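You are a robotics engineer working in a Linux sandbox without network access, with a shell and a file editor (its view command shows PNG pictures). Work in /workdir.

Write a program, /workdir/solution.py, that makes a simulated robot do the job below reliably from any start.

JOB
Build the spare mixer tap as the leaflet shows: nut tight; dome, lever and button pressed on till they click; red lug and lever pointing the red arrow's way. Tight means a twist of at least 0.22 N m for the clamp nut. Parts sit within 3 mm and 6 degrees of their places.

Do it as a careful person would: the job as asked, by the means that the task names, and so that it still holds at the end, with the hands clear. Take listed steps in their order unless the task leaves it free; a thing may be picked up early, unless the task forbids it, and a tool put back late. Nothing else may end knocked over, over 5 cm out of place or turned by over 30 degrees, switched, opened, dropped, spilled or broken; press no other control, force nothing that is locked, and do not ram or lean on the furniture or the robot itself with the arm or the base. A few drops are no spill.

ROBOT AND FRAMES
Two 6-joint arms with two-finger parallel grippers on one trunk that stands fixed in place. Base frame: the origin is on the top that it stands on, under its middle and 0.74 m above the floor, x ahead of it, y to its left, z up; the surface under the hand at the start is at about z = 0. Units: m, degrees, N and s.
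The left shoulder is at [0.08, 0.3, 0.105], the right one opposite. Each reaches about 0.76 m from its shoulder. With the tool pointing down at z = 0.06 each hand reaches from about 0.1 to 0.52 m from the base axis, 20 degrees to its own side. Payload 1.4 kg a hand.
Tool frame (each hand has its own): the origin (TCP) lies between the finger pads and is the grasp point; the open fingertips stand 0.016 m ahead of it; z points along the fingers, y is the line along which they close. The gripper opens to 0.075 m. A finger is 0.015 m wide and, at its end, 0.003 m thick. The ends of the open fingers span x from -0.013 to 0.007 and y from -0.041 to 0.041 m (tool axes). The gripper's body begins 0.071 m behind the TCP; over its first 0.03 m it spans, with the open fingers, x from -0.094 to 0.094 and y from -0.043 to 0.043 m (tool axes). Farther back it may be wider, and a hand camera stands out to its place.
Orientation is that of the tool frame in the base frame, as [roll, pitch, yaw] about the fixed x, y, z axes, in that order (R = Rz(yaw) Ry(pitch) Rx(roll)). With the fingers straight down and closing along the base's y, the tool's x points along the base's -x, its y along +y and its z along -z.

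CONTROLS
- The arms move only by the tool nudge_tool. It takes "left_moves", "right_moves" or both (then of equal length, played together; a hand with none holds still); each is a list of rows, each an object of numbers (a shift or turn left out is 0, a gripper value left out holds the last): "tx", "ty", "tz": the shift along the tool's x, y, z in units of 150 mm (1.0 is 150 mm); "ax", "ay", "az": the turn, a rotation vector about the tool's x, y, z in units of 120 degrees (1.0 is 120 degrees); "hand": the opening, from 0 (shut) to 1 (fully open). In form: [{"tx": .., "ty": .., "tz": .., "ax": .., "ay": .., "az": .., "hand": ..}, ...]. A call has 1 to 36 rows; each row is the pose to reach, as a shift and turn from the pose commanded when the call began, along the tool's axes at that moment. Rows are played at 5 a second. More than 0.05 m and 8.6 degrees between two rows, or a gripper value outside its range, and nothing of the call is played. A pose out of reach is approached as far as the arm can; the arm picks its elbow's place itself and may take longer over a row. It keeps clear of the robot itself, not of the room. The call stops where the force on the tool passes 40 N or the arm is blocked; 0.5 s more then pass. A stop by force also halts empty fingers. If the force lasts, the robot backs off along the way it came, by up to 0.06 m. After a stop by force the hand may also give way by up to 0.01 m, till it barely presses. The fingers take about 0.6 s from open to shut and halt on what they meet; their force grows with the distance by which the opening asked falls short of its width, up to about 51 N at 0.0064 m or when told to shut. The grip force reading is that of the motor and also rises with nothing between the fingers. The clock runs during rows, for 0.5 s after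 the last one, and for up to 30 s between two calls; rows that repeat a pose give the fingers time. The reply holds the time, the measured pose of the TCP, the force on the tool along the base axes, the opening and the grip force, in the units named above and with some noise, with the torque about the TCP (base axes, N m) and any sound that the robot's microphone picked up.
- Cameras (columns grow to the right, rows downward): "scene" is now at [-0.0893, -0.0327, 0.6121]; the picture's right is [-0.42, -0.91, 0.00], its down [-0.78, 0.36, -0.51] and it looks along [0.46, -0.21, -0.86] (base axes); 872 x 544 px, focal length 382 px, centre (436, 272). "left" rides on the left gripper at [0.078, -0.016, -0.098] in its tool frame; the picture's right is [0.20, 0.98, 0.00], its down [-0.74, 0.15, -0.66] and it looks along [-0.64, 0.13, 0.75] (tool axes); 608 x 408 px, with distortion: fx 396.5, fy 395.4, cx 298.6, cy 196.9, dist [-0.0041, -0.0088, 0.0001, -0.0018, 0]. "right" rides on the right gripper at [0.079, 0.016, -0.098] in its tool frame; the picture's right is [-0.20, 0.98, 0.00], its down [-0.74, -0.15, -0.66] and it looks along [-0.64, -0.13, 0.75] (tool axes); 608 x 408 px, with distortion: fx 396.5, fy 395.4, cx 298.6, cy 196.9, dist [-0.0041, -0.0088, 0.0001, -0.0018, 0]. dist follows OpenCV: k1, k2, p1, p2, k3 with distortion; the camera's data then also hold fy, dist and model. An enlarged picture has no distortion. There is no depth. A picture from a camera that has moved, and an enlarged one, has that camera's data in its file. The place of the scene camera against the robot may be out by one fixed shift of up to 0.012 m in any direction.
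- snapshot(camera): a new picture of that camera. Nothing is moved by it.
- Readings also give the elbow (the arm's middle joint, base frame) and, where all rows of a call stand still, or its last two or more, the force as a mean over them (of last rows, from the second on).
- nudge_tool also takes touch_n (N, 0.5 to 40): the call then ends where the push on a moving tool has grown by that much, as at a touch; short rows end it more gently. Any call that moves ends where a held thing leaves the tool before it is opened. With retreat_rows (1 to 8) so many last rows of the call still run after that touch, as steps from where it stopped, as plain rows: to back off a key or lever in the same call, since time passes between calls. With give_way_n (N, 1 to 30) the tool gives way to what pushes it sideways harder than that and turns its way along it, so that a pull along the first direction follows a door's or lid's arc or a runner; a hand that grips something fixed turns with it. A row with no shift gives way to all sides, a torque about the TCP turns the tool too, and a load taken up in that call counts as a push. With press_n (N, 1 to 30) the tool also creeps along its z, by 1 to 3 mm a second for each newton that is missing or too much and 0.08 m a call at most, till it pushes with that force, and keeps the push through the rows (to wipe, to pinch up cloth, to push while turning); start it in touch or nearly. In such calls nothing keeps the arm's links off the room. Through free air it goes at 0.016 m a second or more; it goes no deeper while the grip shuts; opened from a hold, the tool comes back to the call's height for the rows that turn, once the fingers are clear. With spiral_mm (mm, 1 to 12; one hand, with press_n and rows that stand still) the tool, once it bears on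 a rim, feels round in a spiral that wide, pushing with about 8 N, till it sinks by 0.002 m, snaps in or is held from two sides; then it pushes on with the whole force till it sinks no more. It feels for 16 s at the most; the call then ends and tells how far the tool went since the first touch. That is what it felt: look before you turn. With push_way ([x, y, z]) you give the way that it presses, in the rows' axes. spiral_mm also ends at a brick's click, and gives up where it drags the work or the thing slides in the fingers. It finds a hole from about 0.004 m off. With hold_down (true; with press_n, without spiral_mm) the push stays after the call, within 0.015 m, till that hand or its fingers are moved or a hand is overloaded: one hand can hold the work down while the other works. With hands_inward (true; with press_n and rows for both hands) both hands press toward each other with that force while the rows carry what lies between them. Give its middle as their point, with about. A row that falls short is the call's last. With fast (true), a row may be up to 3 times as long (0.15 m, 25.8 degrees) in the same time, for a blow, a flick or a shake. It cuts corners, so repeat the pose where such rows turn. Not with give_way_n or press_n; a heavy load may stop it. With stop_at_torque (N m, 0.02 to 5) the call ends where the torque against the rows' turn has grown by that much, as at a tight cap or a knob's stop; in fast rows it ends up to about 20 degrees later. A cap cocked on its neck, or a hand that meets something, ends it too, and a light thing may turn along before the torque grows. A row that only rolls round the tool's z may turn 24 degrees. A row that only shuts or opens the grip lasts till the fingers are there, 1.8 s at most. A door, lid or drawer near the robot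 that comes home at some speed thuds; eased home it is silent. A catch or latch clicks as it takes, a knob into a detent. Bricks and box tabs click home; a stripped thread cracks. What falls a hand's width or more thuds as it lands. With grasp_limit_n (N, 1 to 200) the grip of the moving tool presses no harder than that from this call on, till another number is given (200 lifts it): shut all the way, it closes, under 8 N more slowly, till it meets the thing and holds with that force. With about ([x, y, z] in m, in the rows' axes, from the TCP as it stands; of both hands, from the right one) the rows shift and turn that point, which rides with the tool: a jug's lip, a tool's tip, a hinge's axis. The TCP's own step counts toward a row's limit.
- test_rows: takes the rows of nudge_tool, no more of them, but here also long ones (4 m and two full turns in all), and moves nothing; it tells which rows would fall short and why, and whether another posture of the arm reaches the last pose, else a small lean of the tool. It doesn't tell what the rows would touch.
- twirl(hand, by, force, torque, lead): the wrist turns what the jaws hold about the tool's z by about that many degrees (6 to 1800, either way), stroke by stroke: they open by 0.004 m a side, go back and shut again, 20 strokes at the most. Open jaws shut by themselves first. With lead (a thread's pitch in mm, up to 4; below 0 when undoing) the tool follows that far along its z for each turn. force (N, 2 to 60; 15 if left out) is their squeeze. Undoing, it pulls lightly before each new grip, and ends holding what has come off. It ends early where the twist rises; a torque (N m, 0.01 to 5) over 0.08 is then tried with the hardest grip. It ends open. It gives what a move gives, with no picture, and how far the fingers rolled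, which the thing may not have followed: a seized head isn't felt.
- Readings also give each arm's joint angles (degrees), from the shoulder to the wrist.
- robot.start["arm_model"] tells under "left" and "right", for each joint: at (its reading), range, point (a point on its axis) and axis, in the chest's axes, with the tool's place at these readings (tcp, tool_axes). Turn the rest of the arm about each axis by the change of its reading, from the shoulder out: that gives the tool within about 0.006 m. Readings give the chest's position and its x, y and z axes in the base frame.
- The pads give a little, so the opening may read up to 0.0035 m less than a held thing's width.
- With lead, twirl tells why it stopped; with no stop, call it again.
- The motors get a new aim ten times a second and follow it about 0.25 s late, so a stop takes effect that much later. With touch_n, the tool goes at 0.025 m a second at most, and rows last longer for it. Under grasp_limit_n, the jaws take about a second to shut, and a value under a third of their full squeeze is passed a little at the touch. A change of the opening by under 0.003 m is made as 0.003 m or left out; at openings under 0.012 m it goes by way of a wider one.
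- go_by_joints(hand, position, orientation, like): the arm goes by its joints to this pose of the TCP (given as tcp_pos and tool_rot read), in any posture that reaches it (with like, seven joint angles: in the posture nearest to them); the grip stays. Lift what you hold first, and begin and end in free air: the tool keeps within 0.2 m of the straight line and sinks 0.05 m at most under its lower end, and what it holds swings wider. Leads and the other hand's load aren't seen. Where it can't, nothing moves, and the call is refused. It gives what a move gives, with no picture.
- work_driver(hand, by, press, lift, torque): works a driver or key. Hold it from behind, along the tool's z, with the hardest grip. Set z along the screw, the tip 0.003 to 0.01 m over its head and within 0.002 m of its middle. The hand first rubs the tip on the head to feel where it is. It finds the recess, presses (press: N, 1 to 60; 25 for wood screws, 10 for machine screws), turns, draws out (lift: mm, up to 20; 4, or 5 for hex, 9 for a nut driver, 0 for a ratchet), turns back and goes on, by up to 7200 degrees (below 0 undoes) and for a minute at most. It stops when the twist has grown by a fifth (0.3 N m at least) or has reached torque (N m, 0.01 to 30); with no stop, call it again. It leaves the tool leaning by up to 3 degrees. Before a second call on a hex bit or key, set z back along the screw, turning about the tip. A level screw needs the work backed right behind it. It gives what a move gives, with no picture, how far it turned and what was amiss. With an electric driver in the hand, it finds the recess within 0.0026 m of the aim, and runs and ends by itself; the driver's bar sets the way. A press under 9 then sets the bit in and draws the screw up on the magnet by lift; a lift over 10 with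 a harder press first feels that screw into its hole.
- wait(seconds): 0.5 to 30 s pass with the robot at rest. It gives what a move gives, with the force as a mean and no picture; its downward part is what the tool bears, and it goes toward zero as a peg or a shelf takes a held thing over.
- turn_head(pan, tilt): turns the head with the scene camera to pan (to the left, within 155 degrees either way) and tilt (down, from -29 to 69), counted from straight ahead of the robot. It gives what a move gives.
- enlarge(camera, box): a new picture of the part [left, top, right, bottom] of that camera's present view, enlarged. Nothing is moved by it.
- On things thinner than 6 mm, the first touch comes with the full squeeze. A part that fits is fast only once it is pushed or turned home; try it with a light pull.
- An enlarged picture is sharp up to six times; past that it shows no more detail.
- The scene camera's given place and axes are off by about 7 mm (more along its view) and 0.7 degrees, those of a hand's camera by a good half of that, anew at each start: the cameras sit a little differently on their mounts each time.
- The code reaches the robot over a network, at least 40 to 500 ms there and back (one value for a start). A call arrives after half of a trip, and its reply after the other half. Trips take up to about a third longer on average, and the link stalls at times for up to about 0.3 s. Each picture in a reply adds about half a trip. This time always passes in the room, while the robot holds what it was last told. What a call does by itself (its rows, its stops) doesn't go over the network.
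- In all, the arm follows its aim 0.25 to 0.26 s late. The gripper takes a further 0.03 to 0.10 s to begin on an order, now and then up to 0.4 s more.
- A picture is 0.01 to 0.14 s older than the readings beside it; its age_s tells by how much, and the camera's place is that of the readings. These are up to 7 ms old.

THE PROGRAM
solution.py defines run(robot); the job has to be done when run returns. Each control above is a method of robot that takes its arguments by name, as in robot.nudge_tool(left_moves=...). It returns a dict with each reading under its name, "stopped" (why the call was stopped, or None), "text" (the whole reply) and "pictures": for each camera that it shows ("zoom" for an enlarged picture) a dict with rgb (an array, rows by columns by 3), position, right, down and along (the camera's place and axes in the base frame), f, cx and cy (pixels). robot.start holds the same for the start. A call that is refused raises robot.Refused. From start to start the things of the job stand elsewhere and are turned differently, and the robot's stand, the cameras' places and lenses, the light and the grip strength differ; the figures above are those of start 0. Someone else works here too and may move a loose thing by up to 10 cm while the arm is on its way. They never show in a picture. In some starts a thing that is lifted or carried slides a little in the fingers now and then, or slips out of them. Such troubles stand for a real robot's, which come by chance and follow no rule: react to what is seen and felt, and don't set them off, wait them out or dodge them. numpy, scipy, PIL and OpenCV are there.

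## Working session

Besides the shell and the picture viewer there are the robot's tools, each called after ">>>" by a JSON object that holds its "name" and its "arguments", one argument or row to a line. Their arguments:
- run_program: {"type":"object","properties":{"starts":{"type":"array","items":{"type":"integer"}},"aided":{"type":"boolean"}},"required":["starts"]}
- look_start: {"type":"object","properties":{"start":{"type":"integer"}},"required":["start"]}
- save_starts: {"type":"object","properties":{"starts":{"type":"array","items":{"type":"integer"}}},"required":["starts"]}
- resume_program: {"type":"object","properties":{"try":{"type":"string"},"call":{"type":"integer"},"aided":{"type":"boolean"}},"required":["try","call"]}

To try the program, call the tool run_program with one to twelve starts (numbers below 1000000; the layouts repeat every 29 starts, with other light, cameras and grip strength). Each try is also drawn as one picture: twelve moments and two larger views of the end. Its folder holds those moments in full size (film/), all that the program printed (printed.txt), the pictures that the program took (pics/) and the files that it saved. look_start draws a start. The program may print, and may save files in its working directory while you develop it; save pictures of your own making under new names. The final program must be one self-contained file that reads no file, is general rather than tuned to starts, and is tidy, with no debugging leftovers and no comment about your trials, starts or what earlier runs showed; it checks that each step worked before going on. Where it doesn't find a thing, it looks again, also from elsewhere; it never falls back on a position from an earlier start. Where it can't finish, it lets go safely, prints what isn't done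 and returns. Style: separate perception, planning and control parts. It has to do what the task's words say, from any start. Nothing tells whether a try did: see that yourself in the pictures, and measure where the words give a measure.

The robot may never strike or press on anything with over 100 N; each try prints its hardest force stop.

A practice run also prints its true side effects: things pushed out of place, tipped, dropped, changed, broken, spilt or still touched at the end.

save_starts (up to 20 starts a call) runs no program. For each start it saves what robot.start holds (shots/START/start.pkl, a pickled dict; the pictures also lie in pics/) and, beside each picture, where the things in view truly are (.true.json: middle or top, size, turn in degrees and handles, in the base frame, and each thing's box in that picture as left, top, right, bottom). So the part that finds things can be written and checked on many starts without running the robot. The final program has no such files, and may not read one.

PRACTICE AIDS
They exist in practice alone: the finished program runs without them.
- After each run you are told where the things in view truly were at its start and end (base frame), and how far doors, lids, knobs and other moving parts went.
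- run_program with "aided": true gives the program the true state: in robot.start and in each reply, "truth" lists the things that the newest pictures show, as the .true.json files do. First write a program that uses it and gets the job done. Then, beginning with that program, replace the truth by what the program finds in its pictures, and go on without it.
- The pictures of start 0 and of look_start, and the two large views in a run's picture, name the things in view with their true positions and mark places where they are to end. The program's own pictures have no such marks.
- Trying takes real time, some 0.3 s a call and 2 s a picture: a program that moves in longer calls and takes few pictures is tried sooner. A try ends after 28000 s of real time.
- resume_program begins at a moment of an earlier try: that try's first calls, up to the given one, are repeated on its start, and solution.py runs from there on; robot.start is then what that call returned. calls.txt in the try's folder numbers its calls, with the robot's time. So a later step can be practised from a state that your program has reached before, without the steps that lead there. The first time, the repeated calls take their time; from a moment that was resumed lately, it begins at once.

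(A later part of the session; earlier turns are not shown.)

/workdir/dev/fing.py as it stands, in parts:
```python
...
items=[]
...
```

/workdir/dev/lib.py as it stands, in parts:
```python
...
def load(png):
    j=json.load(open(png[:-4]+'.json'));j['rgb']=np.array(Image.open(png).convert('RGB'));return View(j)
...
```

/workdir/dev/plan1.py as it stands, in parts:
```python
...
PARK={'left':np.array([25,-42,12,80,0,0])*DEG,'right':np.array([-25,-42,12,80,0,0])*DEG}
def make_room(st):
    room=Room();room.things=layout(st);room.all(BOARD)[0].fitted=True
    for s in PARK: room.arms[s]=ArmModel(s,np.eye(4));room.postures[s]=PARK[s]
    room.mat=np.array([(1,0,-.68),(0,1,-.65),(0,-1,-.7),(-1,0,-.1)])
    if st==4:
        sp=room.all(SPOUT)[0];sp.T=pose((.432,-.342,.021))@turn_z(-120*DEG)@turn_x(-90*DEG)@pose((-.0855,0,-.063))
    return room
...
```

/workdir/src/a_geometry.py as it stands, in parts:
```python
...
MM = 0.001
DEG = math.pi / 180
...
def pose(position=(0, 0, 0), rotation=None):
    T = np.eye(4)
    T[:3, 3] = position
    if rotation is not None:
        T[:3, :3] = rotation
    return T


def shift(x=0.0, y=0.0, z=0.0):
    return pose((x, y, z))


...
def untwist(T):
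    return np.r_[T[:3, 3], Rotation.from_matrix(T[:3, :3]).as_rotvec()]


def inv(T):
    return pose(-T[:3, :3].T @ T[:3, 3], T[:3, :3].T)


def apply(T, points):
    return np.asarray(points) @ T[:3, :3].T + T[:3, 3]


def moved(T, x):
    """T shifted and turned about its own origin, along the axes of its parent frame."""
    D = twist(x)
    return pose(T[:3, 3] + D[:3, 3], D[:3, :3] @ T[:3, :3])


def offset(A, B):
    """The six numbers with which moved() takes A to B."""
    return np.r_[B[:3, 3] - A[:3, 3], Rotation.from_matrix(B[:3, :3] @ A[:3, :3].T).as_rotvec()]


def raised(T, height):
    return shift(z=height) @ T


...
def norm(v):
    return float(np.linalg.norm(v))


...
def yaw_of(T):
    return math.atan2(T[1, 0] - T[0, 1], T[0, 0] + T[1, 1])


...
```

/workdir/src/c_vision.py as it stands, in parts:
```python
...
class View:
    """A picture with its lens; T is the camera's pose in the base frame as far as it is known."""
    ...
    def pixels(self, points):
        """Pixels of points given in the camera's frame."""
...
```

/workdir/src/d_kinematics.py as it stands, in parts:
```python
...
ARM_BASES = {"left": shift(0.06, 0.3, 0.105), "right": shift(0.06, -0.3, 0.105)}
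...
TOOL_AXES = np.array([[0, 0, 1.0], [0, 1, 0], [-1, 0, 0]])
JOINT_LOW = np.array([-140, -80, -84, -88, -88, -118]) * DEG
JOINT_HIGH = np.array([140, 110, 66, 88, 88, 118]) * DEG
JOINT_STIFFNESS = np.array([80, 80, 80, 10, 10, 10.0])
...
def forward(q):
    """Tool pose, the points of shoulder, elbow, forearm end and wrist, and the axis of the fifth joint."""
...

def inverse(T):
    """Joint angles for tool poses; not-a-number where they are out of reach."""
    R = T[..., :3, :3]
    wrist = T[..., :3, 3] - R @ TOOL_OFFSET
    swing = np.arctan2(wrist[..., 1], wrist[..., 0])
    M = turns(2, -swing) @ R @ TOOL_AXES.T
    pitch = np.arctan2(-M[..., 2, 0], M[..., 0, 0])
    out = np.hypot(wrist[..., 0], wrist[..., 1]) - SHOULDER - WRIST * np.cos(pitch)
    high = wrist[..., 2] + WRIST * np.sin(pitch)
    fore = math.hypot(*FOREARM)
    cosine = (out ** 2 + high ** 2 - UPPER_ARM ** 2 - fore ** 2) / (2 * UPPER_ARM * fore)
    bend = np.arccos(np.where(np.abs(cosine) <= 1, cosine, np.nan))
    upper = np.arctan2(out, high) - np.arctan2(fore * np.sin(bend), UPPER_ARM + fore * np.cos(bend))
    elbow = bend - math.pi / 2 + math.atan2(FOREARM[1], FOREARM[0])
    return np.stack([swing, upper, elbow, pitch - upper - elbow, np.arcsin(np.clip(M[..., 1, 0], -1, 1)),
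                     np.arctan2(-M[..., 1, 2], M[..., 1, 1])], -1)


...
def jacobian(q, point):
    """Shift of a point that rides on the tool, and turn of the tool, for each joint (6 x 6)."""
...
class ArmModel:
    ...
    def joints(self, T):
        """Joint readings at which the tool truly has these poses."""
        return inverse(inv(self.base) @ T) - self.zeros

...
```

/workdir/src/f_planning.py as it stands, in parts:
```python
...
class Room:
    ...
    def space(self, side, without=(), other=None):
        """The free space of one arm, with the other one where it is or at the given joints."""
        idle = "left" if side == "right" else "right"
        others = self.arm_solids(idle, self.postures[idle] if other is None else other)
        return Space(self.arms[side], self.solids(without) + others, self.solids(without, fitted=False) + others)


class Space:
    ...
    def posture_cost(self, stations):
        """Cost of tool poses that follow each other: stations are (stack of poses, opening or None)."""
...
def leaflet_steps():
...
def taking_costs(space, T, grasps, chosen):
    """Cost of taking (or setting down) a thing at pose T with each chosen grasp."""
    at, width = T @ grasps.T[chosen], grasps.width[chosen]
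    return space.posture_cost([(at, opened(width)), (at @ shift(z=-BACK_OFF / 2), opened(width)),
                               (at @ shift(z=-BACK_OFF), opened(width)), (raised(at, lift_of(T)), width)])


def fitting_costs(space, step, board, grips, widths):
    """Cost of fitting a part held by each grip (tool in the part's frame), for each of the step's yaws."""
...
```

View /workdir/start0/pics/000_scene.png

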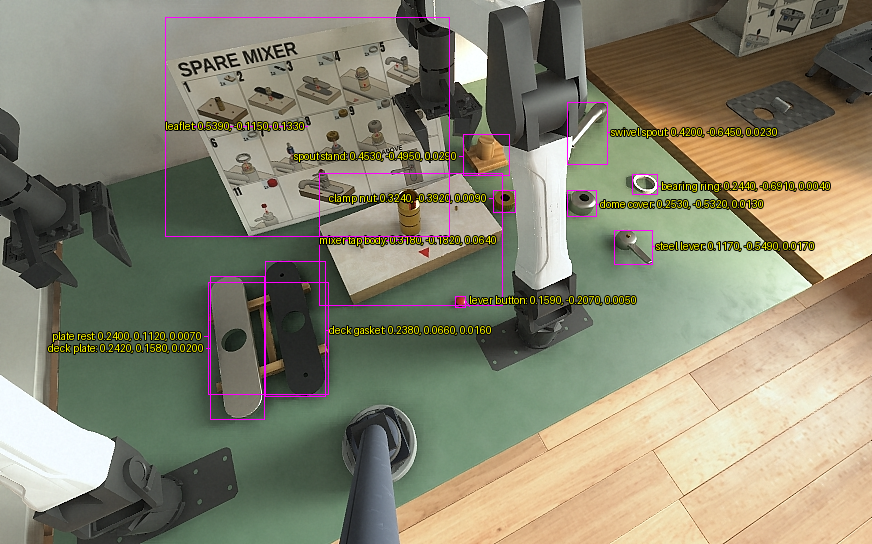

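```bash
cd /workdir/dev; cat ctl0.py; sed -n 1,400p pre.py | grep -n "class Arm" ; tail -60 ../solution.py; cat fing3.py
```

```text
import pickle, time
LOG=[]
class Arm:
    def __init__(s,robot,side):
        s.robot=robot;s.side=side;s.r=robot.start;s.cp,s.cR=s.pose()
    def pose(s):
        return np.array(s.r[s.side+'_tcp_pos']),Rot.from_euler('xyz',s.r[s.side+'_tool_rot'],degrees=True).as_matrix()
    def send(s,poses,hand=None,**kw):
        rows=[]
        for p,R in poses:
            t=s.cR.T@(p-s.cp)/.15;a=np.degrees(Rot.from_matrix(s.cR.T@R).as_rotvec())/120
            row=dict(tx=float(t[0]),ty=float(t[1]),tz=float(t[2]),ax=float(a[0]),ay=float(a[1]),az=float(a[2]))
            if hand is not None:row['hand']=hand
            rows.append(row)
        s.r=s.robot.nudge_tool(**{s.side+'_moves':rows},**kw)
        s.cp,s.cR=poses[-1]
        if s.r['stopped']: print('STOPPED',s.r['stopped']);s.cp,s.cR=s.pose()
        return s.r
    def line(s,p,R=None,step=.03,hand=None,hold=0,**kw):
        R=s.cR if R is None else R;p=np.array(p,float)
        v=Rot.from_matrix(s.cR.T@R).as_rotvec()
        n=max(1,int(np.ceil(max(np.linalg.norm(p-s.cp)/step,np.degrees(np.linalg.norm(v))/7))))
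        P=[(s.cp+(p-s.cp)*k/n,s.cR@Rot.from_rotvec(v*k/n).as_matrix()) for k in range(1,n+1)]
        return s.send(P+[P[-1]]*hold,hand,**kw)
    def err(s,p=None,R=None):
        a,B=s.pose();p=s.cp if p is None else p;R=s.cR if R is None else R
        return (a-p)*1000,np.degrees(Rot.from_matrix(B@R.T).as_rotvec())
    def rep(s,tag=''):
        e,w=s.err();print(tag,'t',s.r['time_s'],'err',e.round(1),w.round(1),'F',s.r[s.side+'_force'],'M',s.r[s.side+'_moment'],'q',s.r[s.side+'_joint angles'],'open',s.r[s.side+'_opening'],s.r[s.side+'_gripper_force'])
def joints_to(A,p,R,hand=None):
    a0=ik(A.side,A.cp,A.cR);a1=ik(A.side,np.array(p,float),R)
    n=2
    while True:
        P=[fk(A.side,a0+(a1-a0)*k/n) for k in range(n+1)]
        if all(np.linalg.norm(P[k][0]-P[k+1][0])<.035 and Rot.from_matrix(P[k][1].T@P[k+1][1]).magnitude()<.13 for k in range(n)):break
        n+=1
    P=P[1:]
    while P:
        A.send(P[:20],hand);P=P[20:]
CAMP={'left':np.array([.078,-.016,-.098]),'right':np.array([.079,.016,-.098])}
CAMR={'left':np.array([[.2,.98,0],[-.74,.15,-.66],[-.64,.13,.75]]),'right':np.array([[-.2,.98,0],[-.74,-.15,-.66],[-.64,-.13,.75]])}
def truth(r,name): return [t for t in r['truth'] if t['name']==name]
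234:class Arm:
    R=tool(heading*DEG,lean*DEG);X=np.array(CAL[st,side][1])
    d=unit(np.array([0,row,1.]))*dist
    return pose(np.array(target)-R@apply(X,d),R)

def extra(r): return [l for l in r['text'].split('\n') if not l.startswith(('left_','right_','chest','head','time','right joints','left joints'))]
def rows_of(A,poses):
    rows=[]
    for p,R in poses:
        t=A.cR.T@(p-A.cp)/.15;a=np.degrees(Rot.from_matrix(A.cR.T@R).as_rotvec())/120
        rows.append(dict(tx=float(t[0]),ty=float(t[1]),tz=float(t[2]),ax=float(a[0]),ay=float(a[1]),az=float(a[2])))
    return rows
def run(robot):
    st=8;rad=math.radians
    R=Arm(robot,'right');L=Arm(robot,'left')
    for A in (R,L): joints_to(A,A.cp-[.06,0,-.07],tool(0,rad(20)))
    def view(A,target,size,heading,lean,dist,row,tag):
        T=look_pose(st,A.side,target,heading,lean,dist,row)
        U=T.copy();U[2,3]=max(U[2,3],.18);U[:3,:3]=tool(rad(heading),rad(max(lean,20)))
        m=min(margin(ik(A.side,X[:3,3],X[:3,:3])) for X in (T,U))
        if m<1:print(tag,T[:3,3].round(3),round(m));return
        go_true(A,st,U);go_true(A,st,T,True);zoom_at(robot,A,st,target,size,tag);go_true(A,st,U,True)
    view(R,[.219,-.194,.005],.03,80,28,.16,-.2,'button')
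    view(R,[.219,-.194,.005],.03,40,0,.16,-.3,'button')
    view(R,[.214,-.335,.026],.065,-40,5,.16,-.2,'cart')
    view(R,[.214,-.335,.026],.065,30,5,.16,-.2,'cart')
    view(R,[.282,-.337,.017],.07,10,20,.17,-.2,'lever')
    view(R,[.282,-.337,.017],.07,-60,15,.18,-.2,'lever')
    view(R,[.282,-.337,.017],.07,45,10,.18,-.2,'lever')
    view(R,[.378,-.304,.077],.22,0,30,.24,-.2,'spout')
    view(R,[.378,-.34,.09],.22,-40,25,.24,-.25,'spout')
    view(R,[.378,-.3,.09],.22,40,25,.24,-.25,'spout')
    # gripper views
    go_true(R,st,pose((.3,-.08,.2),tool(rad(20),rad(30))))
    T=look_pose(st,'left',[.27,-.08,.25],-62,45,.3,-.25);go_true(L,st,T)
    for h,l,ro,hand in ((25,30,0,1),(25,30,0,0),(60,30,0,1),(100,70,0,1),(30,70,90,1),(30,70,-90,1)):
        T=pose((.3,-.08,.2),tool(rad(h),rad(l))@rz(rad(ro)))
        go_true(R,st,T,hand=hand);R.line(R.cp,hold=3)
        zoom_at(robot,L,st,apply(T,[0,0,-.06]),.24,'grip');LOG[-1]['other']=true_tool(R,st);LOG[-1]['r2']=R.r
    go_true(R,st,pose((.3,-.08,.2),tool(rad(25),rad(30))))
    joints_to(L,[.33,.3,.18],tool(0,rad(20)))
    # stiffness
    for h,l in ((40,25),(40,0)):
        go_true(R,st,pose((.27,-.07,.14),tool(rad(h),rad(l))),hand=0)
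        go_true(R,st,pose((.27,-.07,.06),tool(rad(h),rad(l))),True)
        for k in range(12):
            R.line(R.cp-[0,0,.003],hold=2);LOG.append(dict(tag='stiff',cp=R.cp,cR=R.cR,r=R.r))
            if R.r['right_force'][2]>24:break
        go_true(R,st,pose((.27,-.07,.14),tool(rad(h),rad(l))),True)
    joints_to(R,[.36,-.3,.18],tool(0,rad(20)))
    # self collision map
    for az in (0,):
      for z in (.015,.1,.18):
        for l in (-15,0,15,30):
            for psi in (0,45,90,-45,-90):
                if z>.15 and (l<10 or abs(psi)>50):continue
                Rr=tool(rad(az+psi),rad(l));rs=np.arange(.36,.045,-.01)
                P=[(np.array([.06+r*math.cos(rad(az)),-.3+r*math.sin(rad(az)),z]),Rr) for r in rs]
                r=robot.test_rows(right_moves=rows_of(R,P));LOG.append(dict(tag='self',P=P,text=r['text'],k=(z,l,psi)))
    print(r)
    pickle.dump(LOG,open('log.pkl','wb'))
from fing import *
ZS=[-62,-50,-40,-28,-16,-6,4,15]
def finger(p,s,op):
    back=p[0:8];th=p[8:16];fr=p[16];frb=p[17];inn=p[18:21];tip=p[21];base=p[22]
    loops=[]
    for k,z in enumerate(ZS):
        if k==7:z=tip
        if k==0:z=base
        f=fr+(frb-fr)*(16-z)/78
        y0=op/2+inn[0]+inn[1]*max(0,-16-z)/46
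        y1=op/2+inn[2]*max(0,-16-z)/46
        l=np.array([(back[k],y1,z),(f,y0,z),(f,op/2+th[k],z),(back[k],min(op/2+th[k],y1+(th[k] if k>4 else 10)),z)])
        if s<0:l=(l*(1,-1,1))[::-1]
        loops.append(l*MM)
    return loft(loops)
def both(op): return lambda p:finger(p,1,op)+finger(p,-1,op)
p0=np.array([-96,-93,-61,-44.5,-31,-23,-16,-5.2, 23,22.3,18.2,13.4,8.4,5.7,4.25,2., 5.9,6.6,0.1,4.3,6,15.8,-62.3])
ps=np.r_[[3]*8,[2]*8,2,2,.3,1,1,2,3]
items=items[:8]
for st in range(29):
    d=pickle.load(open(f'../shots/{st}/start.pkl','rb'))
    for side in('left','right'):
        v=View(d['pictures'][side]);items.append(dict(view=v,T=inv(v.T)@tool_of(d,side),op=75.,own=2,st=st))
for i in items:
    i['T0']=i['T'];v=i['view'];m=both(i['op'])(p0);T0=i['T'];best=None
    for dz in (-.004,0,.004):
        f=Fit(lambda x:[(v,m,T0@twist(x))],[.004]*3+[.008]*3,start=[0,0,dz,0,0,0]).slide(24).settle(12)
        if best is None or f.support>best.support:best=f
    i['T']=T0@twist(best.x);i['s']=[.002]*3+[.002]*3
p=bundle(items,both,p0,ps,widths=(3,2,2,1.4,1.4,1,1,.7))
D=np.array([untwist(inv(i['T'])@i['T0']) for i in items[8:]]) # told tool in true tool
Dc=np.array([offset(inv(i['T0']),inv(i['T'])) for i in items[8:]])*np.r_[[1e3]*3,[1/DEG]*3]
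print('camera true - nominal: mean',Dc.mean(0).round(2),'\nsd',Dc.std(0).round(2),'\nmax',abs(Dc).max(0).round(1))
print('left',Dc[::2].mean(0).round(2),'right',Dc[1::2].mean(0).round(2))
print([ (inv(i['T0'])[:3,3]*1e3).round(1) for i in items[8:14]])
pickle.dump(p,open('/tmp/fp.pkl','wb'))
v=items[7];w=items[9]
mont([draw(i['view'],[(both(i['op'])(p),i['T'])],4)[y:y+816,x:x+1216] for i,x,y in ((v,600,400),(w,600,300))],'/tmp/a.png',2,800)
```

```bash
cd /workdir/dev; cat > v.py <<'E'
from plan1 import *
steps=leaflet_steps()
for st,k,idx in ((0,5,0),(4,5,0),(19,5,0),(0,9,0),(7,9,0),(2,2,1),(8,2,1),(8,0,0),(10,0,0),(19,0,0),(20,0,0),(21,0,0),(22,0,0),(23,0,0),(12,1,0),(26,1,0),(20,8,0),(22,6,0)):
    room=make_room(st);step=steps[k];th=room.all(step.shape)[idx];board=room.all(BOARD)[0].T
    out=[]
    for s,o in(('left','right'),('right','left')):
        sp=room.space(s,[th],PARK[o]);g=step.grasps
        t=taking_costs(sp,th.T,g,slice(None));f=fitting_costs(sp,step,board,g.T[g.first],g.width[g.first]).min(1)
        at=th.T@g.T;reach=sp.posture_cost([(at,None),(at@shift(z=-BACK_OFF),None),(raised(at,.025),None)]);r0=sp.posture_cost([(at,None)])
        out.append('%s r=%.3f at %d reach %d take %d fit %d'%(s[0],norm((th.T[:3,3]-ARM_BASES[s][:3,3])[:2]),np.isfinite(r0).sum(),np.isfinite(reach).sum(),np.isfinite(t).sum(),np.isfinite(f).sum()))
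    print(st,step.shape.name,th.T[:3,3].round(3),round(yaw_of(th.T)/DEG),'board',board[:2,3].round(2),round(yaw_of(board)/DEG),out)
E
python v.py
```

```text
0 cartridge [ 0.64  -0.424  0.   ] -120 board [ 0.32 -0.18] -178 ['l r=0.927 at 0 reach 0 take 0 fit 1', 'r r=0.593 at 2 reach 2 take 0 fit 7']
4 cartridge [0.165 0.155 0.   ] -171 board [0.31 0.16] -180 ['l r=0.179 at 29 reach 29 take 22 fit 13', 'r r=0.467 at 23 reach 17 take 11 fit 2']
19 cartridge [ 0.234 -0.254  0.   ] 35 board [0.34 0.  ] -162 ['l r=0.581 at 3 reach 2 take 1 fit 7', 'r r=0.180 at 30 reach 30 take 23 fit 8']
0 button [ 0.159 -0.207  0.   ] -134 board [ 0.32 -0.18] -178 ['l r=0.517 at 110 reach 86 take 44 fit 1', 'r r=0.136 at 210 reach 198 take 121 fit 6']
7 button [0.18  0.156 0.   ] 80 board [0.31 0.13] -179 ['l r=0.187 at 249 reach 243 take 154 fit 6', 'r r=0.472 at 217 reach 175 take 113 fit 3']
2 bearing ring [0.205 0.206 0.   ] 44 board [0.38 0.19] 174 ['l r=0.173 at 243 reach 235 take 186 fit 12', 'r r=0.526 at 96 reach 75 take 53 fit 1']
8 bearing ring [0.131 0.029 0.   ] 27 board [0.27 0.  ] -180 ['l r=0.280 at 276 reach 272 take 111 fit 12', 'r r=0.337 at 276 reach 267 take 96 fit 12']
8 gasket [0.254 0.299 0.014] -94 board [0.27 0.  ] -180 ['l r=0.194 at 27 reach 27 take 10 fit 14', 'r r=0.630 at 0 reach 0 take 0 fit 14']
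10 gasket [0.259 0.386 0.014] -78 board [0.3  0.09] 116 ['l r=0.217 at 29 reach 29 take 16 fit 14', 'r r=0.714 at 0 reach 0 take 0 fit 13']
19 gasket [0.269 0.254 0.014] -95 board [0.34 0.  ] -162 ['l r=0.214 at 29 reach 29 take 15 fit 14', 'r r=0.592 at 0 reach 0 take 0 fit 13']
20 gasket [0.271 0.276 0.014] -104 board [0.23 0.06] -95 ['l r=0.212 at 29 reach 29 take 15 fit 14', 'r r=0.613 at 0 reach 0 take 0 fit 14']
21 gasket [0.256 0.286 0.014] -99 board [0.32 0.03] 174 ['l r=0.196 at 28 reach 28 take 11 fit 14', 'r r=0.618 at 0 reach 0 take 0 fit 14']
22 gasket [0.269 0.286 0.014] -102 board [0.28 0.01] -128 ['l r=0.209 at 28 reach 28 take 14 fit 14', 'r r=0.622 at 0 reach 0 take 0 fit 0']
23 gasket [0.246 0.382 0.014] -88 board [0.32 0.11] 171 ['l r=0.203 at 29 reach 29 take 15 fit 14', 'r r=0.707 at 0 reach 0 take 0 fit 13']
12 deck plate [0.248 0.299 0.014] -90 board [ 0.25 -0.04] 176 ['l r=0.188 at 26 reach 26 take 10 fit 18', 'r r=0.628 at 0 reach 0 take 0 fit 18']
26 deck plate [0.237 0.409 0.014] -62 board [0.27 0.07] -177 ['l r=0.208 at 28 reach 28 take 13 fit 18', 'r r=0.731 at 0 reach 0 take 0 fit 18']
20 lever [ 0.268 -0.109  0.   ] 173 board [0.23 0.06] -95 ['l r=0.459 at 136 reach 111 take 99 fit 47', 'r r=0.282 at 151 reach 148 take 139 fit 41']
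22 clamp nut [ 0.15  -0.306  0.   ] 10 board [0.28 0.01] -128 ['l r=0.613 at 15 reach 11 take 0 fit 9', 'r r=0.090 at 108 reach 102 take 0 fit 7']
```

```bash
cd /workdir/dev; sed -n 270,330p pre.py; cat fing.py | head -30; python - <<'E'
import pickle,numpy as np
L=pickle.load(open('/workdir/runs/007_start8/log.pkl','rb'))
for e in L[:2]:
    print({k:(v if k!='rgb' else v.shape) for k,v in e['pic'].items()})
    print(e.keys())
print(L[0]['r'].keys() if 'r' in L[0] else None)
d=pickle.load(open('/workdir/shots/8/start.pkl','rb'))
print({k:(v if k!='rgb' else v.shape) for k,v in d['pictures']['right'].items()})
print(d['text'])
E
head -20 ../runs/007_start8/calls.txt; tail -3 ../runs/007_start8/calls.txt; cat ../shots/8/pics/000_scene.true.json | head -c 2500
```

```text
        A.send(P[:20],hand);P=P[20:]
CAMP={'left':np.array([.078,-.016,-.098]),'right':np.array([.079,.016,-.098])}
CAMR={'left':np.array([[.2,.98,0],[-.74,.15,-.66],[-.64,.13,.75]]),'right':np.array([[-.2,.98,0],[-.74,-.15,-.66],[-.64,-.13,.75]])}
def truth(r,name): return [t for t in r['truth'] if t['name']==name]
CAL={(8, 'right'): ([0.00765, -0.01227, 0.03766, -0.03954, 0.00883, -0.02772], [[-0.205, -0.73699, -0.64407, 0.07613], [0.97875, -0.1514, -0.13828, 0.01687], [0.00439, -0.65873, 0.75237, -0.10213], [0.0, 0.0, 0.0, 1.0]]), (8, 'left'): ([-0.02151, -0.00719, 0.0298, -0.03627, 0.03477, -0.00372], [[0.20065, -0.74416, -0.63716, 0.07807], [0.97965, 0.14949, 0.13391, -0.02176], [-0.0044, -0.65106, 0.75901, -0.10236], [0.0, 0.0, 0.0, 1.0]]), (11, 'right'): ([0.05565, -0.01366, 0.04944, -0.08051, -0.0301, 0.04179], [[-0.1986, -0.73293, -0.65067, 0.07709], [0.98003, -0.14157, -0.13966, 0.0185], [0.01025, -0.66541, 0.74641, -0.10634], [0.0, 0.0, 0.0, 1.0]]), (11, 'left'): ([0.01331, 0.01696, -0.0012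, 0.03325, 0.04936, -0.02088], [[0.20167, -0.7414, -0.64004, 0.0817], [0.97941, 0.14679, 0.13857, -0.02013], [-0.00878, -0.65481, 0.75574, -0.0975], [0.0, 0.0, 0.0, 1.0]]), (19, 'right'): ([0.02287, -0.00787, 0.02524, -0.03186, -0.05497, 0.04681], [[-0.20341, -0.74005, -0.64106, 0.07895], [0.97909, -0.15385, -0.13306, 0.01784], [-0.00015, -0.65472, 0.75587, -0.0993], [0.0, 0.0, 0.0, 1.0]]), (19, 'left'): ([-0.05196, -0.04335, 0.07422, -0.11361, 0.00612, 0.01939], [[0.20406, -0.73734, -0.64397, 0.0741], [0.97887, 0.14496, 0.14421, -0.02521], [-0.01298, -0.65979, 0.75134, -0.10206], [0.0, 0.0, 0.0, 1.0]])}
def go_true(A,st,T,line=False,hand=None):
    a=ik(A.side,T[:3,3],T[:3,:3])-CAL[st,A.side][0];p,R=fk(A.side,a)
    if line:A.line(p,R,hand=hand)
    else:joints_to(A,p,R,hand)
def true_tool(A,st):
    p,R=A.pose();return pose(*fk(A.side,ik(A.side,p,R)+CAL[st,A.side][0]))
def zoom_at(robot,A,st,target,size,tag):
    C=true_tool(A,st)@np.array(CAL[st,A.side][1]);c=apply(inv(C),target);pic=robot.start['pictures'][A.side]
    u,v=pic['f']*c[0]/c[2]+pic['cx'],pic['f']*c[1]/c[2]+pic['cy'];h=min(200,max(34,pic['f']*size/c[2]/2));w=h*1.49
    u=min(max(u,w),608-w);v=min(max(v,h),408-h)
    s=robot.enlarge(camera=A.side,box=[int(u-w),int(v-h),int(u+w),int(v+h)])
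    LOG.append(dict(tag=tag,pic=s['pictures']['zoom'],C=C,side=A.side,r=A.r))
def look_pose(st,side,target,heading,lean,dist,row):
    R=tool(heading*DEG,lean*DEG);X=np.array(CAL[st,side][1])
    d=unit(np.array([0,row,1.]))*dist
    return pose(np.array(target)-R@apply(X,d),R)

def extra(r): return [l for l in r['text'].split('\n') if not l.startswith(('left_','right_','chest','head','time','right joints','left joints'))]
def rows_of(A,poses):
    rows=[]
    for p,R in poses:
        t=A.cR.T@(p-A.cp)/.15;a=np.degrees(Rot.from_matrix(A.cR.T@R).as_rotvec())/120
        rows.append(dict(tx=float(t[0]),ty=float(t[1]),tz=float(t[2]),ax=float(a[0]),ay=float(a[1]),az=float(a[2])))
    return rows
from lib import *
exec(open('cal.txt').read())
L6=pickle.load(open('../runs/006_start8/log.pkl','rb'));L7=pickle.load(open('../runs/007_start8/log.pkl','rb'))
ZS=[-58,-42,-34,-24,-12,0,8,16]
def finger(p,s,op):
    back=p[0:8];th=p[8:16];fr=p[16];frb=p[17];inn=p[18:20];tip=p[20]
    loops=[]
    for k,z in enumerate(ZS):
        if k==7:z=tip
        f=fr+(frb-fr)*(16-z)/74
        y0=op/2+p[21]+(inn[0] if k==0 else inn[1] if k==1 else 0)*1
        l=np.array([(back[k],y0,z),(f,y0,z),(f,op/2+th[k],z),(back[k],op/2+th[k],z)])
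        if s<0:l=(l*(1,-1,1))[::-1]
        loops.append(l*MM)
    return loft(loops)
def both(op): return lambda p:finger(p,1,op)+finger(p,-1,op)
p0=np.array([-94,-94,-68,-51,-35,-20,-12,-4.5, 29,23,20,15,10,7,5,3, 7,7,0,0,16,0.])
items=[]
for e in L7:
    if e['tag']=='grip':
        items.append(dict(view=View(e['pic']),T=inv(e['C'])@e['other'],op=e['r2']['right_opening']*1e3,own=0))
for e in L6:
    if e['tag']=='own':
        v=View(e['pic']);print(e['r']['right_opening'],e.keys())
        items.append(dict(view=v,T=inv(np.array(CAL[8,'right'][1])),op=e['r']['right_opening']*1e3,own=1))
ALL=pickle.load(open('/tmp/board_all.pkl','rb'))
for st in ALL:
    for side in('right','left'):
        I=[i for i in ALL[st] if i['e']['side']==side]
        for i in (I[3],I[12]):
{'position': array([ 0.1781, -0.323 ,  0.0966]), 'right': array([-0.9174,  0.3838,  0.1056]), 'down': array([0.2373, 0.3144, 0.9192]), 'along': array([ 0.3196,  0.8682, -0.3795]), 'f': 2124.2, 'cx': 287.9, 'cy': 661.2, 'age_s': 0.033, 'rgb': (410, 608, 3)}
dict_keys(['tag', 'pic', 'C', 'side', 'r'])
{'position': array([ 0.16  , -0.2235,  0.1564]), 'right': array([-0.4417,  0.8972, -0.006 ]), 'down': array([0.6812, 0.3397, 0.6485]), 'along': array([ 0.5838,  0.2824, -0.7612]), 'f': 2111.3, 'cx': 306.1, 'cy': 856.4, 'age_s': 0.041, 'rgb': (410, 608, 3)}
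dict_keys(['tag', 'pic', 'C', 'side', 'r'])
dict_keys(['stopped', 'text', 'time_s', 'left_tcp_pos', 'left_tool_rot', 'left_force', 'left_moment', 'left_opening', 'left_gripper_force', 'left_joint angles', 'left_elbow', 'right_tcp_pos', 'right_tool_rot', 'right_force', 'right_moment', 'right_opening', 'right_gripper_force', 'right_joint angles', 'right_elbow', "right joints allow a turn about the tool's z of", 'chest position', 'chest axes', 'head pan, tilt', 'pictures'])
{'position': array([ 0.3133, -0.2035,  0.22  ]), 'right': array([ 0.2036,  0.979 , -0.0092]), 'down': array([ 0.7603, -0.1522,  0.6315]), 'along': array([ 0.6169, -0.1356, -0.7753]), 'f': 396.5, 'cx': 298.6, 'cy': 196.9, 'fy': 395.4, 'dist': array([-0.0041, -0.0088,  0.0001, -0.0018,  0.    ]), 'model': 'radial', 'age_s': 0.026, 'rgb': (408, 608, 3)}
time_s: 0.0
left_tcp_pos: [0.3975, 0.2968, 0.1123]
left_tool_rot: [-179.7, -1.1, -179.9]
left_force: [0.0, 1.2, -0.2]
left_moment: [0.02, 0.0, 0.04]
left_opening: 0.075
left_gripper_force: 0.0
left_joint angles: [0.3, 25.7, 0.0, 76.1, 79.4, 89.7, 0.5]
left_elbow: [0.194, 0.2989, 0.343]
right_tcp_pos: [0.3884, -0.2203, 0.1194]
right_tool_rot: [-179.9, -1.9, -180.0]
right_force: [-0.2, 0.7, -0.3]
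right_moment: [-0.01, -0.01, -0.01]
right_opening: 0.075
right_gripper_force: 0.1
right_joint angles: [11.9, 26.3, 0.0, 73.7, 81.8, 89.7, 11.9]
right_elbow: [0.1939, -0.272, 0.3422]
chest position: [0.0002, 0.0, 0.1051]
chest axes: [[1.0, 0.0, 0.0], [0.0, 1.0, 0.0], [0.0, 0.0, 1.0]]
head pan, tilt: [1.8, 54.2]
1 1.2 s nudge_tool
2 2.4 s nudge_tool
3 5.2 s nudge_tool
4 6.8 s nudge_tool
5 6.9 s enlarge
6 8.6 s nudge_tool
7 10.5 s nudge_tool
8 12.1 s nudge_tool
9 12.2 s enlarge
10 13.9 s nudge_tool
11 16.8 s nudge_tool
12 18.2 s nudge_tool
13 18.3 s enlarge
14 19.8 s nudge_tool
15 22.4 s nudge_tool
16 23.8 s nudge_tool
17 23.9 s enlarge
18 25.4 s nudge_tool
19 26.6 s nudge_tool
20 28.2 s nudge_tool
141 139.9 s test_rows
142 140.0 s test_rows
143 140.1 s test_rows
{"time_s": 0.0, "things": [{"name": "mixer tap body", "centre": [0.269, 0.002, 0.064], "size": [0.3, 0.16, 0.127], "yaw": -90.0, "tilt": 0, "foot_top_z": [0.0, 0.127], "box": [342, 262, 553, 370]}, {"name": "deck gasket", "centre": [0.254, 0.299, 0.016], "size": [0.254, 0.056, 0.004], "yaw": -4.0, "tilt": 0, "foot_top_z": [0.014, 0.018], "box": [220, 254, 296, 398]}, {"name": "deck plate", "centre": [0.261, 0.39, 0.02], "size": [0.252, 0.055, 0.011], "yaw": -4.0, "tilt": 0, "foot_top_z": [0.014, 0.025], "box": [189, 249, 243, 347]}, {"name": "bearing ring", "centre": [0.164, -0.242, 0.004], "size": [0.048, 0.048, 0.008], "yaw": -78.0, "tilt": 0, "foot_top_z": [0.0, 0.008], "box": [597, 370, 633, 405]}, {"name": "swivel spout", "centre": [0.378, -0.304, 0.077], "size": [0.049, 0.22, 0.126], "yaw": 0.0, "tilt": 2, "foot_top_z": [0.011, 0.143], "box": [562, 211, 709, 274]}, {"name": "bearing ring", "centre": [0.131, 0.029, 0.004], "size": [0.048, 0.048, 0.008], "yaw": 117.0, "tilt": 0, "foot_top_z": [0.0, 0.008], "box":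 [410, 386, 444, 422]}, {"name": "tap cartridge", "centre": [0.214, -0.335, 0.026], "size": [0.028, 0.031, 0.052], "yaw": -75.0, "tilt": 0, "foot_top_z": [0.0, 0.052], "box": [659, 339, 688, 365]}, {"name": "clamp nut", "centre": [0.4, -0.06, 0.009], "size": [0.043, 0.043, 0.018], "yaw": 10.0, "tilt": 0, "foot_top_z": [0.0, 0.018], "box": [472, 240, 497, 266]}, {"name": "dome cover", "centre": [0.605, -0.237, 0.013], "size": [0.05, 0.05, 0.026], "yaw": -48.0, "tilt": 0, "foot_top_z": [0.0, 0.026], "box": [555, 164, 583, 185]}, {"name": "steel lever", "centre": [0.282, -0.337, 0.017], "size": [0.036, 0.086, 0.034], "yaw": -15.0, "tilt": 0, "foot_top_z": [0.0, 0.034], "box": [631, 299, 697, 324]}, {"name": "lever button", "centre": [0.219, -0.194, 0.005], "size": [0.017, 0.017, 0.01], "yaw": -28.0, "tilt": 0, "foot_top_z": [0.0, 0.011], "box": [570, 345, 582, 357]}, {"name": "spout stand", "centre": [0.378, -0.298, 0.029], "size": [0.23, 0.072, 0.057], "yaw": -90.0, "tilt": 0, "foot_top_z": [0.0, 0.057], "box": [552, 240, 699, 288]}, {"name": "plate rest", "centre": [0.257, 0.345, 0.007], "size": [0.17, 0.14, 0.014], "yaw": -94.0, "tilt": 0, "foot_top_z": [0.0, 0.014], "box": [195, 277, 298, 366]}, {"name": "leaflet", "centre": [0.554, 0.07, 0.133], "size": [0.42, 0.193, 0.265], "yaw": -90.0, "tilt": 0, "foot_top_z": [0.0, 0.265], "box": [277, 44, 546, 231]}]}
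```

```bash
cd /workdir; sed -i 's/JOINT_LOW = np.array(\[-140, -80, -84,/JOINT_LOW = np.array([-140, -80, -68,/' src/d_kinematics.py
cat > src/g_control.py <<'E'


# ======================================================================================
# CONTROL: the robot's calls, and moving one hand along joint paths
# ======================================================================================

ROW_KEYS = ("tx", "ty", "tz", "ax", "ay", "az")
ROW_UNITS = np.array([0.15] * 3 + [120 * DEG] * 3)
ROW_SHIFT, ROW_TURN, ROWS_PER_CALL = 0.04, 7.2 * DEG, 24
PLAY = 0.2 * DEG


class Trouble(Exception):
    """A step did not work out."""


class Rig:
    """The robot, with its newest readings."""

    def __init__(self, robot):
        self.robot, self.readings = robot, dict(robot.start)
        self.lenses = {name: View(picture) for name, picture in robot.start["pictures"].items()}

    def call(self, name, **arguments):
        try:
            reply = getattr(self.robot, name)(**arguments)
        except self.robot.Refused as refusal:
            raise Trouble(f"{name} was refused: {refusal}")
        self.readings.update(reply)
        return reply

    def picture(self, camera, around=None):
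        """A new view, enlarged round some points in the camera's frame if they are given."""
        if around is None:
            return View(self.call("snapshot", camera=camera)["pictures"][camera])
        lens = self.lenses[camera]
        size = np.array([lens.width, lens.height], float)
        uv = np.clip(lens.pixels(around), 0, size)
        half = size / 2 * np.clip((np.ptp(uv, axis=0) / size).max(), 1 / 6, 1)
        middle = np.clip((uv.min(0) + uv.max(0)) / 2, half, size - half)
        box_ = [int(round(v)) for v in (*(middle - half), *(middle + half))]
        return View(self.call("enlarge", camera=camera, box=box_)["pictures"]["zoom"])


class Hand:
    """Moves one arm. Joints are as the robot reads them; poses are true ones, by the arm's model."""

    def __init__(self, rig, side, arm):
        self.rig, self.side, self.arm = rig, side, arm
        self.aim = self.read_pose()
        self.sag, self.way, self.lead = np.zeros(6), np.zeros(6), np.zeros(6)
        self.goal = self.q()
        self.clicks = 0

    def reading(self, name):
        return np.array(self.rig.readings[f"{self.side}_{name}"], float)

    def read_pose(self):
        return pose(self.reading("tcp_pos"),
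                    Rotation.from_euler("xyz", self.reading("tool_rot"), degrees=True).as_matrix())

    def q(self):
        return inverse(inv(ARM_BASES[self.side]) @ self.read_pose(), stretch=True)

    def tool(self):
        return self.arm.tool(self.q())

    def camera(self):
        return self.tool() @ self.arm.mount

    def opening(self):
        return float(self.reading("opening"))

    def picture(self, around=None):
        """A new view from the hand's camera, enlarged round some points in the base frame."""
        view = self.rig.picture(self.side, None if around is None else apply(inv(self.camera()), around))
        view.T = self.camera()
        return view

    def nudge(self, poses, opening=None, **options):
        """One call through commanded poses; tells whether it ran to its end."""
        rows = [dict(zip(ROW_KEYS, map(float, untwist(inv(self.aim) @ T) / ROW_UNITS))) for T in poses]
        if opening is not None:
            for row in rows:
                row["hand"] = float(np.clip(opening / FULL_OPENING, 0, 1))
        reply = self.rig.call("nudge_tool", **{f"{self.side}_moves": rows}, **options)
        self.clicks += "click" in reply["text"]
        if reply["stopped"] or "out of reach" in reply["text"]:
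            self.aim, self.goal = self.read_pose(), self.q()
            self.way, self.lead = np.zeros(6), np.zeros(6)
            return False
        self.aim = poses[-1]
        return True

    def follow(self, path, lead=0.0, pace=1.0, opening=None, **options):
        """Glides through a dense path of joints. The command leads by the joints' friction, and by a lead
        that changes evenly to the one given, with which the soft joints press on what the hand touches."""
        path = np.array(path)
        if np.isnan(path).any():
            raise Trouble("a pose is out of reach")
        leads = np.linspace(self.lead, lead + np.zeros(6), len(path))
        T = forward(path + leads)[0]
        turn = Rotation.from_matrix(T[1:, :3, :3] @ T[:-1, :3, :3].transpose(0, 2, 1)).magnitude()
        effort = np.maximum(np.linalg.norm(np.diff(T[:, :3, 3], axis=0), axis=1) / ROW_SHIFT, turn / ROW_TURN) / pace
        effort = np.r_[0, np.cumsum(effort + 1e-9)]
        count = math.ceil(effort[-1] + 1.2) if effort[-1] > 0.4 else 1
        speeds = np.minimum(1, 0.4 * np.minimum(np.arange(count) + 1, count - np.arange(count)))
        marks = np.cumsum(speeds) / speeds.sum() * effort[-1]
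        stations, leads = (np.array([np.interp(marks, effort, column) for column in table.T]).T
                           for table in (path, leads))
        commands = []
        for step, q, extra in zip(np.diff(stations, axis=0, prepend=path[:1]), stations, leads):
            self.way = np.where(np.abs(step) > 0.02 * DEG, np.sign(step), self.way)
            commands.append(q + self.sag + PLAY * self.way + extra)
        self.goal, self.lead = path[-1], leads[-1]
        poses = ARM_BASES[self.side] @ forward(np.array(commands))[0]
        calls = np.array_split(poses, math.ceil(len(poses) / ROWS_PER_CALL))
        return all(self.nudge(chunk, opening, **options) for chunk in calls)

    def through(self, corners, **options):
        return self.follow(np.vstack([np.linspace(a, b, 25) for a, b in zip(corners, corners[1:])]), **options)

    def line(self, *targets, **options):
        """Moves the tool along straight lines through true poses."""
        stops = [self.arm.tool(self.goal), *targets]
        poses = [moved(A, share * offset(A, B)) for A, B in zip(stops, targets) for share in np.linspace(0, 1, 16)]
        return self.follow(self.arm.joints(np.array(poses)), **options)

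    def settle(self, target=None, within=0.8 * MM, tries=3):
        """Closes in on a true pose in free air, and learns how far the joints sag."""
        goal = self.goal if target is None else self.arm.joints(target)
        for _ in range(tries):
            here = self.q()
            self.sag = np.clip(self.sag + 0.8 * (self.goal - here), -2 * DEG, 2 * DEG)
            self.goal = here + 0.2 * (self.goal - here)
            miss = offset(self.arm.tool(here), self.arm.tool(goal))
            if max(norm(miss[:3]), 0.06 * norm(miss[3:])) < within:
                break
            self.follow(np.linspace(here, goal, 8), pace=0.5)

    def lead_for(self, force, point, torque=(0, 0, 0)):
        """How far the joints must be told beyond where they are for the hand to exert this at a point."""
        R = self.arm.base[:3, :3]
        J = jacobian(self.goal + self.arm.zeros, apply(inv(self.arm.base), point))
        return J.T @ np.r_[R.T @ force, R.T @ torque] / JOINT_STIFFNESS

    def fingers(self, opening, squeeze=None):
        """Opens or shuts the grip where it is."""
        options = {} if squeeze is None else {"grasp_limit_n": squeeze}
        self.nudge([self.aim], opening, **options)
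        return self.opening()
E
python - <<'E'
import re
p='/workdir/src/d_kinematics.py';s=open(p).read()
s=s.replace('''def inverse(T):
    """Joint angles for tool poses; not-a-number where they are out of reach."""''','''def inverse(T, stretch=False):
    """Joint angles for tool poses; where they are out of reach, not-a-number or else the arm stretched."""''')
s=s.replace("bend = np.arccos(np.where(np.abs(cosine) <= 1, cosine, np.nan))","bend = np.arccos(np.where(np.abs(cosine) <= 1, cosine, 1.0 if stretch else np.nan))")
open(p,'w').write(s)
E
cat dev/brdz3.py; cat dev/board2.py; cat dev/mont.py
```

```text
from lib import *
import kin
from scipy.optimize import least_squares
DATA=pickle.load(open('/tmp/caldata.pkl','rb'))
def fkT(side,a):
    p,R=kin.fk(side,a);return pose(p,R)
for mode in ('base','pre','radial','tilt'):
 print(mode)
 for (st,side),(X,mx,mi,obs,B) in DATA.items():
    Lm=np.linalg.cholesky(np.linalg.inv(np.linalg.inv(mi)+np.diag([.0005**2]*3+[.005**2]*3))).T
    Bp=raised(B,.0043);Q=np.array([o[0] for o in obs]);D=np.sign(np.diff(Q,axis=0,prepend=Q[:1]))
    def res(x):
        out=[]
        for (a,g,T,inf),d in zip(obs,D):
            dq=x[:6]+x[15:21]*g+x[21:27]*d
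            if mode=='pre':
                p,R=kin.fk(side,a);W=fkT(side,kin.ik(side,p+x[12:15],R)+dq)
            else: W=shift(*x[12:15])@fkT(side,a+dq)
            if mode=='radial':W=shift(*(kin.rz(a[0])@[x[27],x[28],0]))@W
            if mode=='tilt':W=pose(kin.BASE[side])@twist([0,0,0,x[27],x[28],0])@pose(-kin.BASE[side])@W
            o=offset(Bp,W@moved(X,x[6:12])@T);out.append(o/np.r_[[.0007]*3,[.002]*3])
        return np.r_[np.ravel(out),Lm@(x[6:12]-mx),x[:6]/.04,x[12:15]/.02,x[15:21]/[.01,.002,.002,.01,.01,.01],x[21:27]/.005,x[27:]/.02]
    x=least_squares(res,np.r_[np.zeros(6),mx,np.zeros(17)],loss='soft_l1').x;r=res(x)[:6*len(obs)].reshape(-1,6)
    print(' ',st,side,(r[:,:3].std(0)*.7).round(1),(r[:,3:].std(0)*.002/DEG).round(2),'off',(x[:6]/DEG).round(1),'base',(x[12:15]*1e3).round(1),(x[27:]*1e3).round(1))
from board1 import *
p0=np.array([37.8,18.8,17,15,67,96.5,110.5,96.2,53.6,73.4,11.1,127,1.,15.6,2.7,11])
m=body(p0)
ALL={}
for st in (8,11,19):
    L=pickle.load(open(f'../runs/005_start{st}/log.pkl','rb'))
    b=[t for t in things(L[0]['r']) if t['name']=='mixer tap body'][0]
    B=pose(b['centre'][:2]+[0])@turn_z((b['yaw']-90)*DEG)
    items=[]
    for e in L[1:]:
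        v=View(e['pic']);T0=inv(v.T)@B
        best=None
        for roll in (-.06,0,.06):
            f=Fit(lambda x:[(v,m,twist(x)@T0)],[.008]*3+[.04]*3,start=[0,0,0,0,0,roll]).slide(45).settle(10)
            if best is None or f.support>best.support:best=f
        f=best
        items.append(dict(view=v,T=twist(f.x)@T0,e=e,B=B,sup=f.support))
    print(st,np.round([i['sup'] for i in items],2))
    ALL[st]=items
good=[i for s in ALL for i in ALL[s] if i['sup']>.45]
p=bundle(good,body,p0,[3,1,1,1,3,3,2,3,3,3,1,1,.3,1,.5,2],widths=(2,1.4,1,.7,.7))
for s in ALL:
    for i in ALL[s]: i['view']._slopes=None
pickle.dump(ALL,open('/tmp/board_all.pkl','wb'))
mont([draw(i['view'],[(body(p),i['T'])]) for i in good[::len(good)//6][:6]],'/tmp/a.png',3,500)
import sys,glob
from PIL import Image, ImageDraw
def mont(fs,out,cols=3,w=None):
    ims=[Image.open(f).convert('RGB') if isinstance(f,str) else Image.fromarray(f) for f in fs]
    w=w or ims[0].width; h=int(ims[0].height*w/ims[0].width)
    M=Image.new('RGB',(w*cols,h*((len(ims)+cols-1)//cols)))
    for i,im in enumerate(ims):
        s=min(w/im.width,h/im.height)
        im=im.resize((int(im.width*s),int(im.height*s)),Image.LANCZOS)
        if isinstance(fs[i],str): ImageDraw.Draw(im).text((3,3),'/'.join(fs[i].split('/')[-3:]),fill=(255,255,0))
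        M.paste(im,((i%cols)*w,(i//cols)*h))
    M.save(out)
if __name__=='__main__':
    mont(sys.argv[4:],sys.argv[1],int(sys.argv[2]),int(sys.argv[3]))
```

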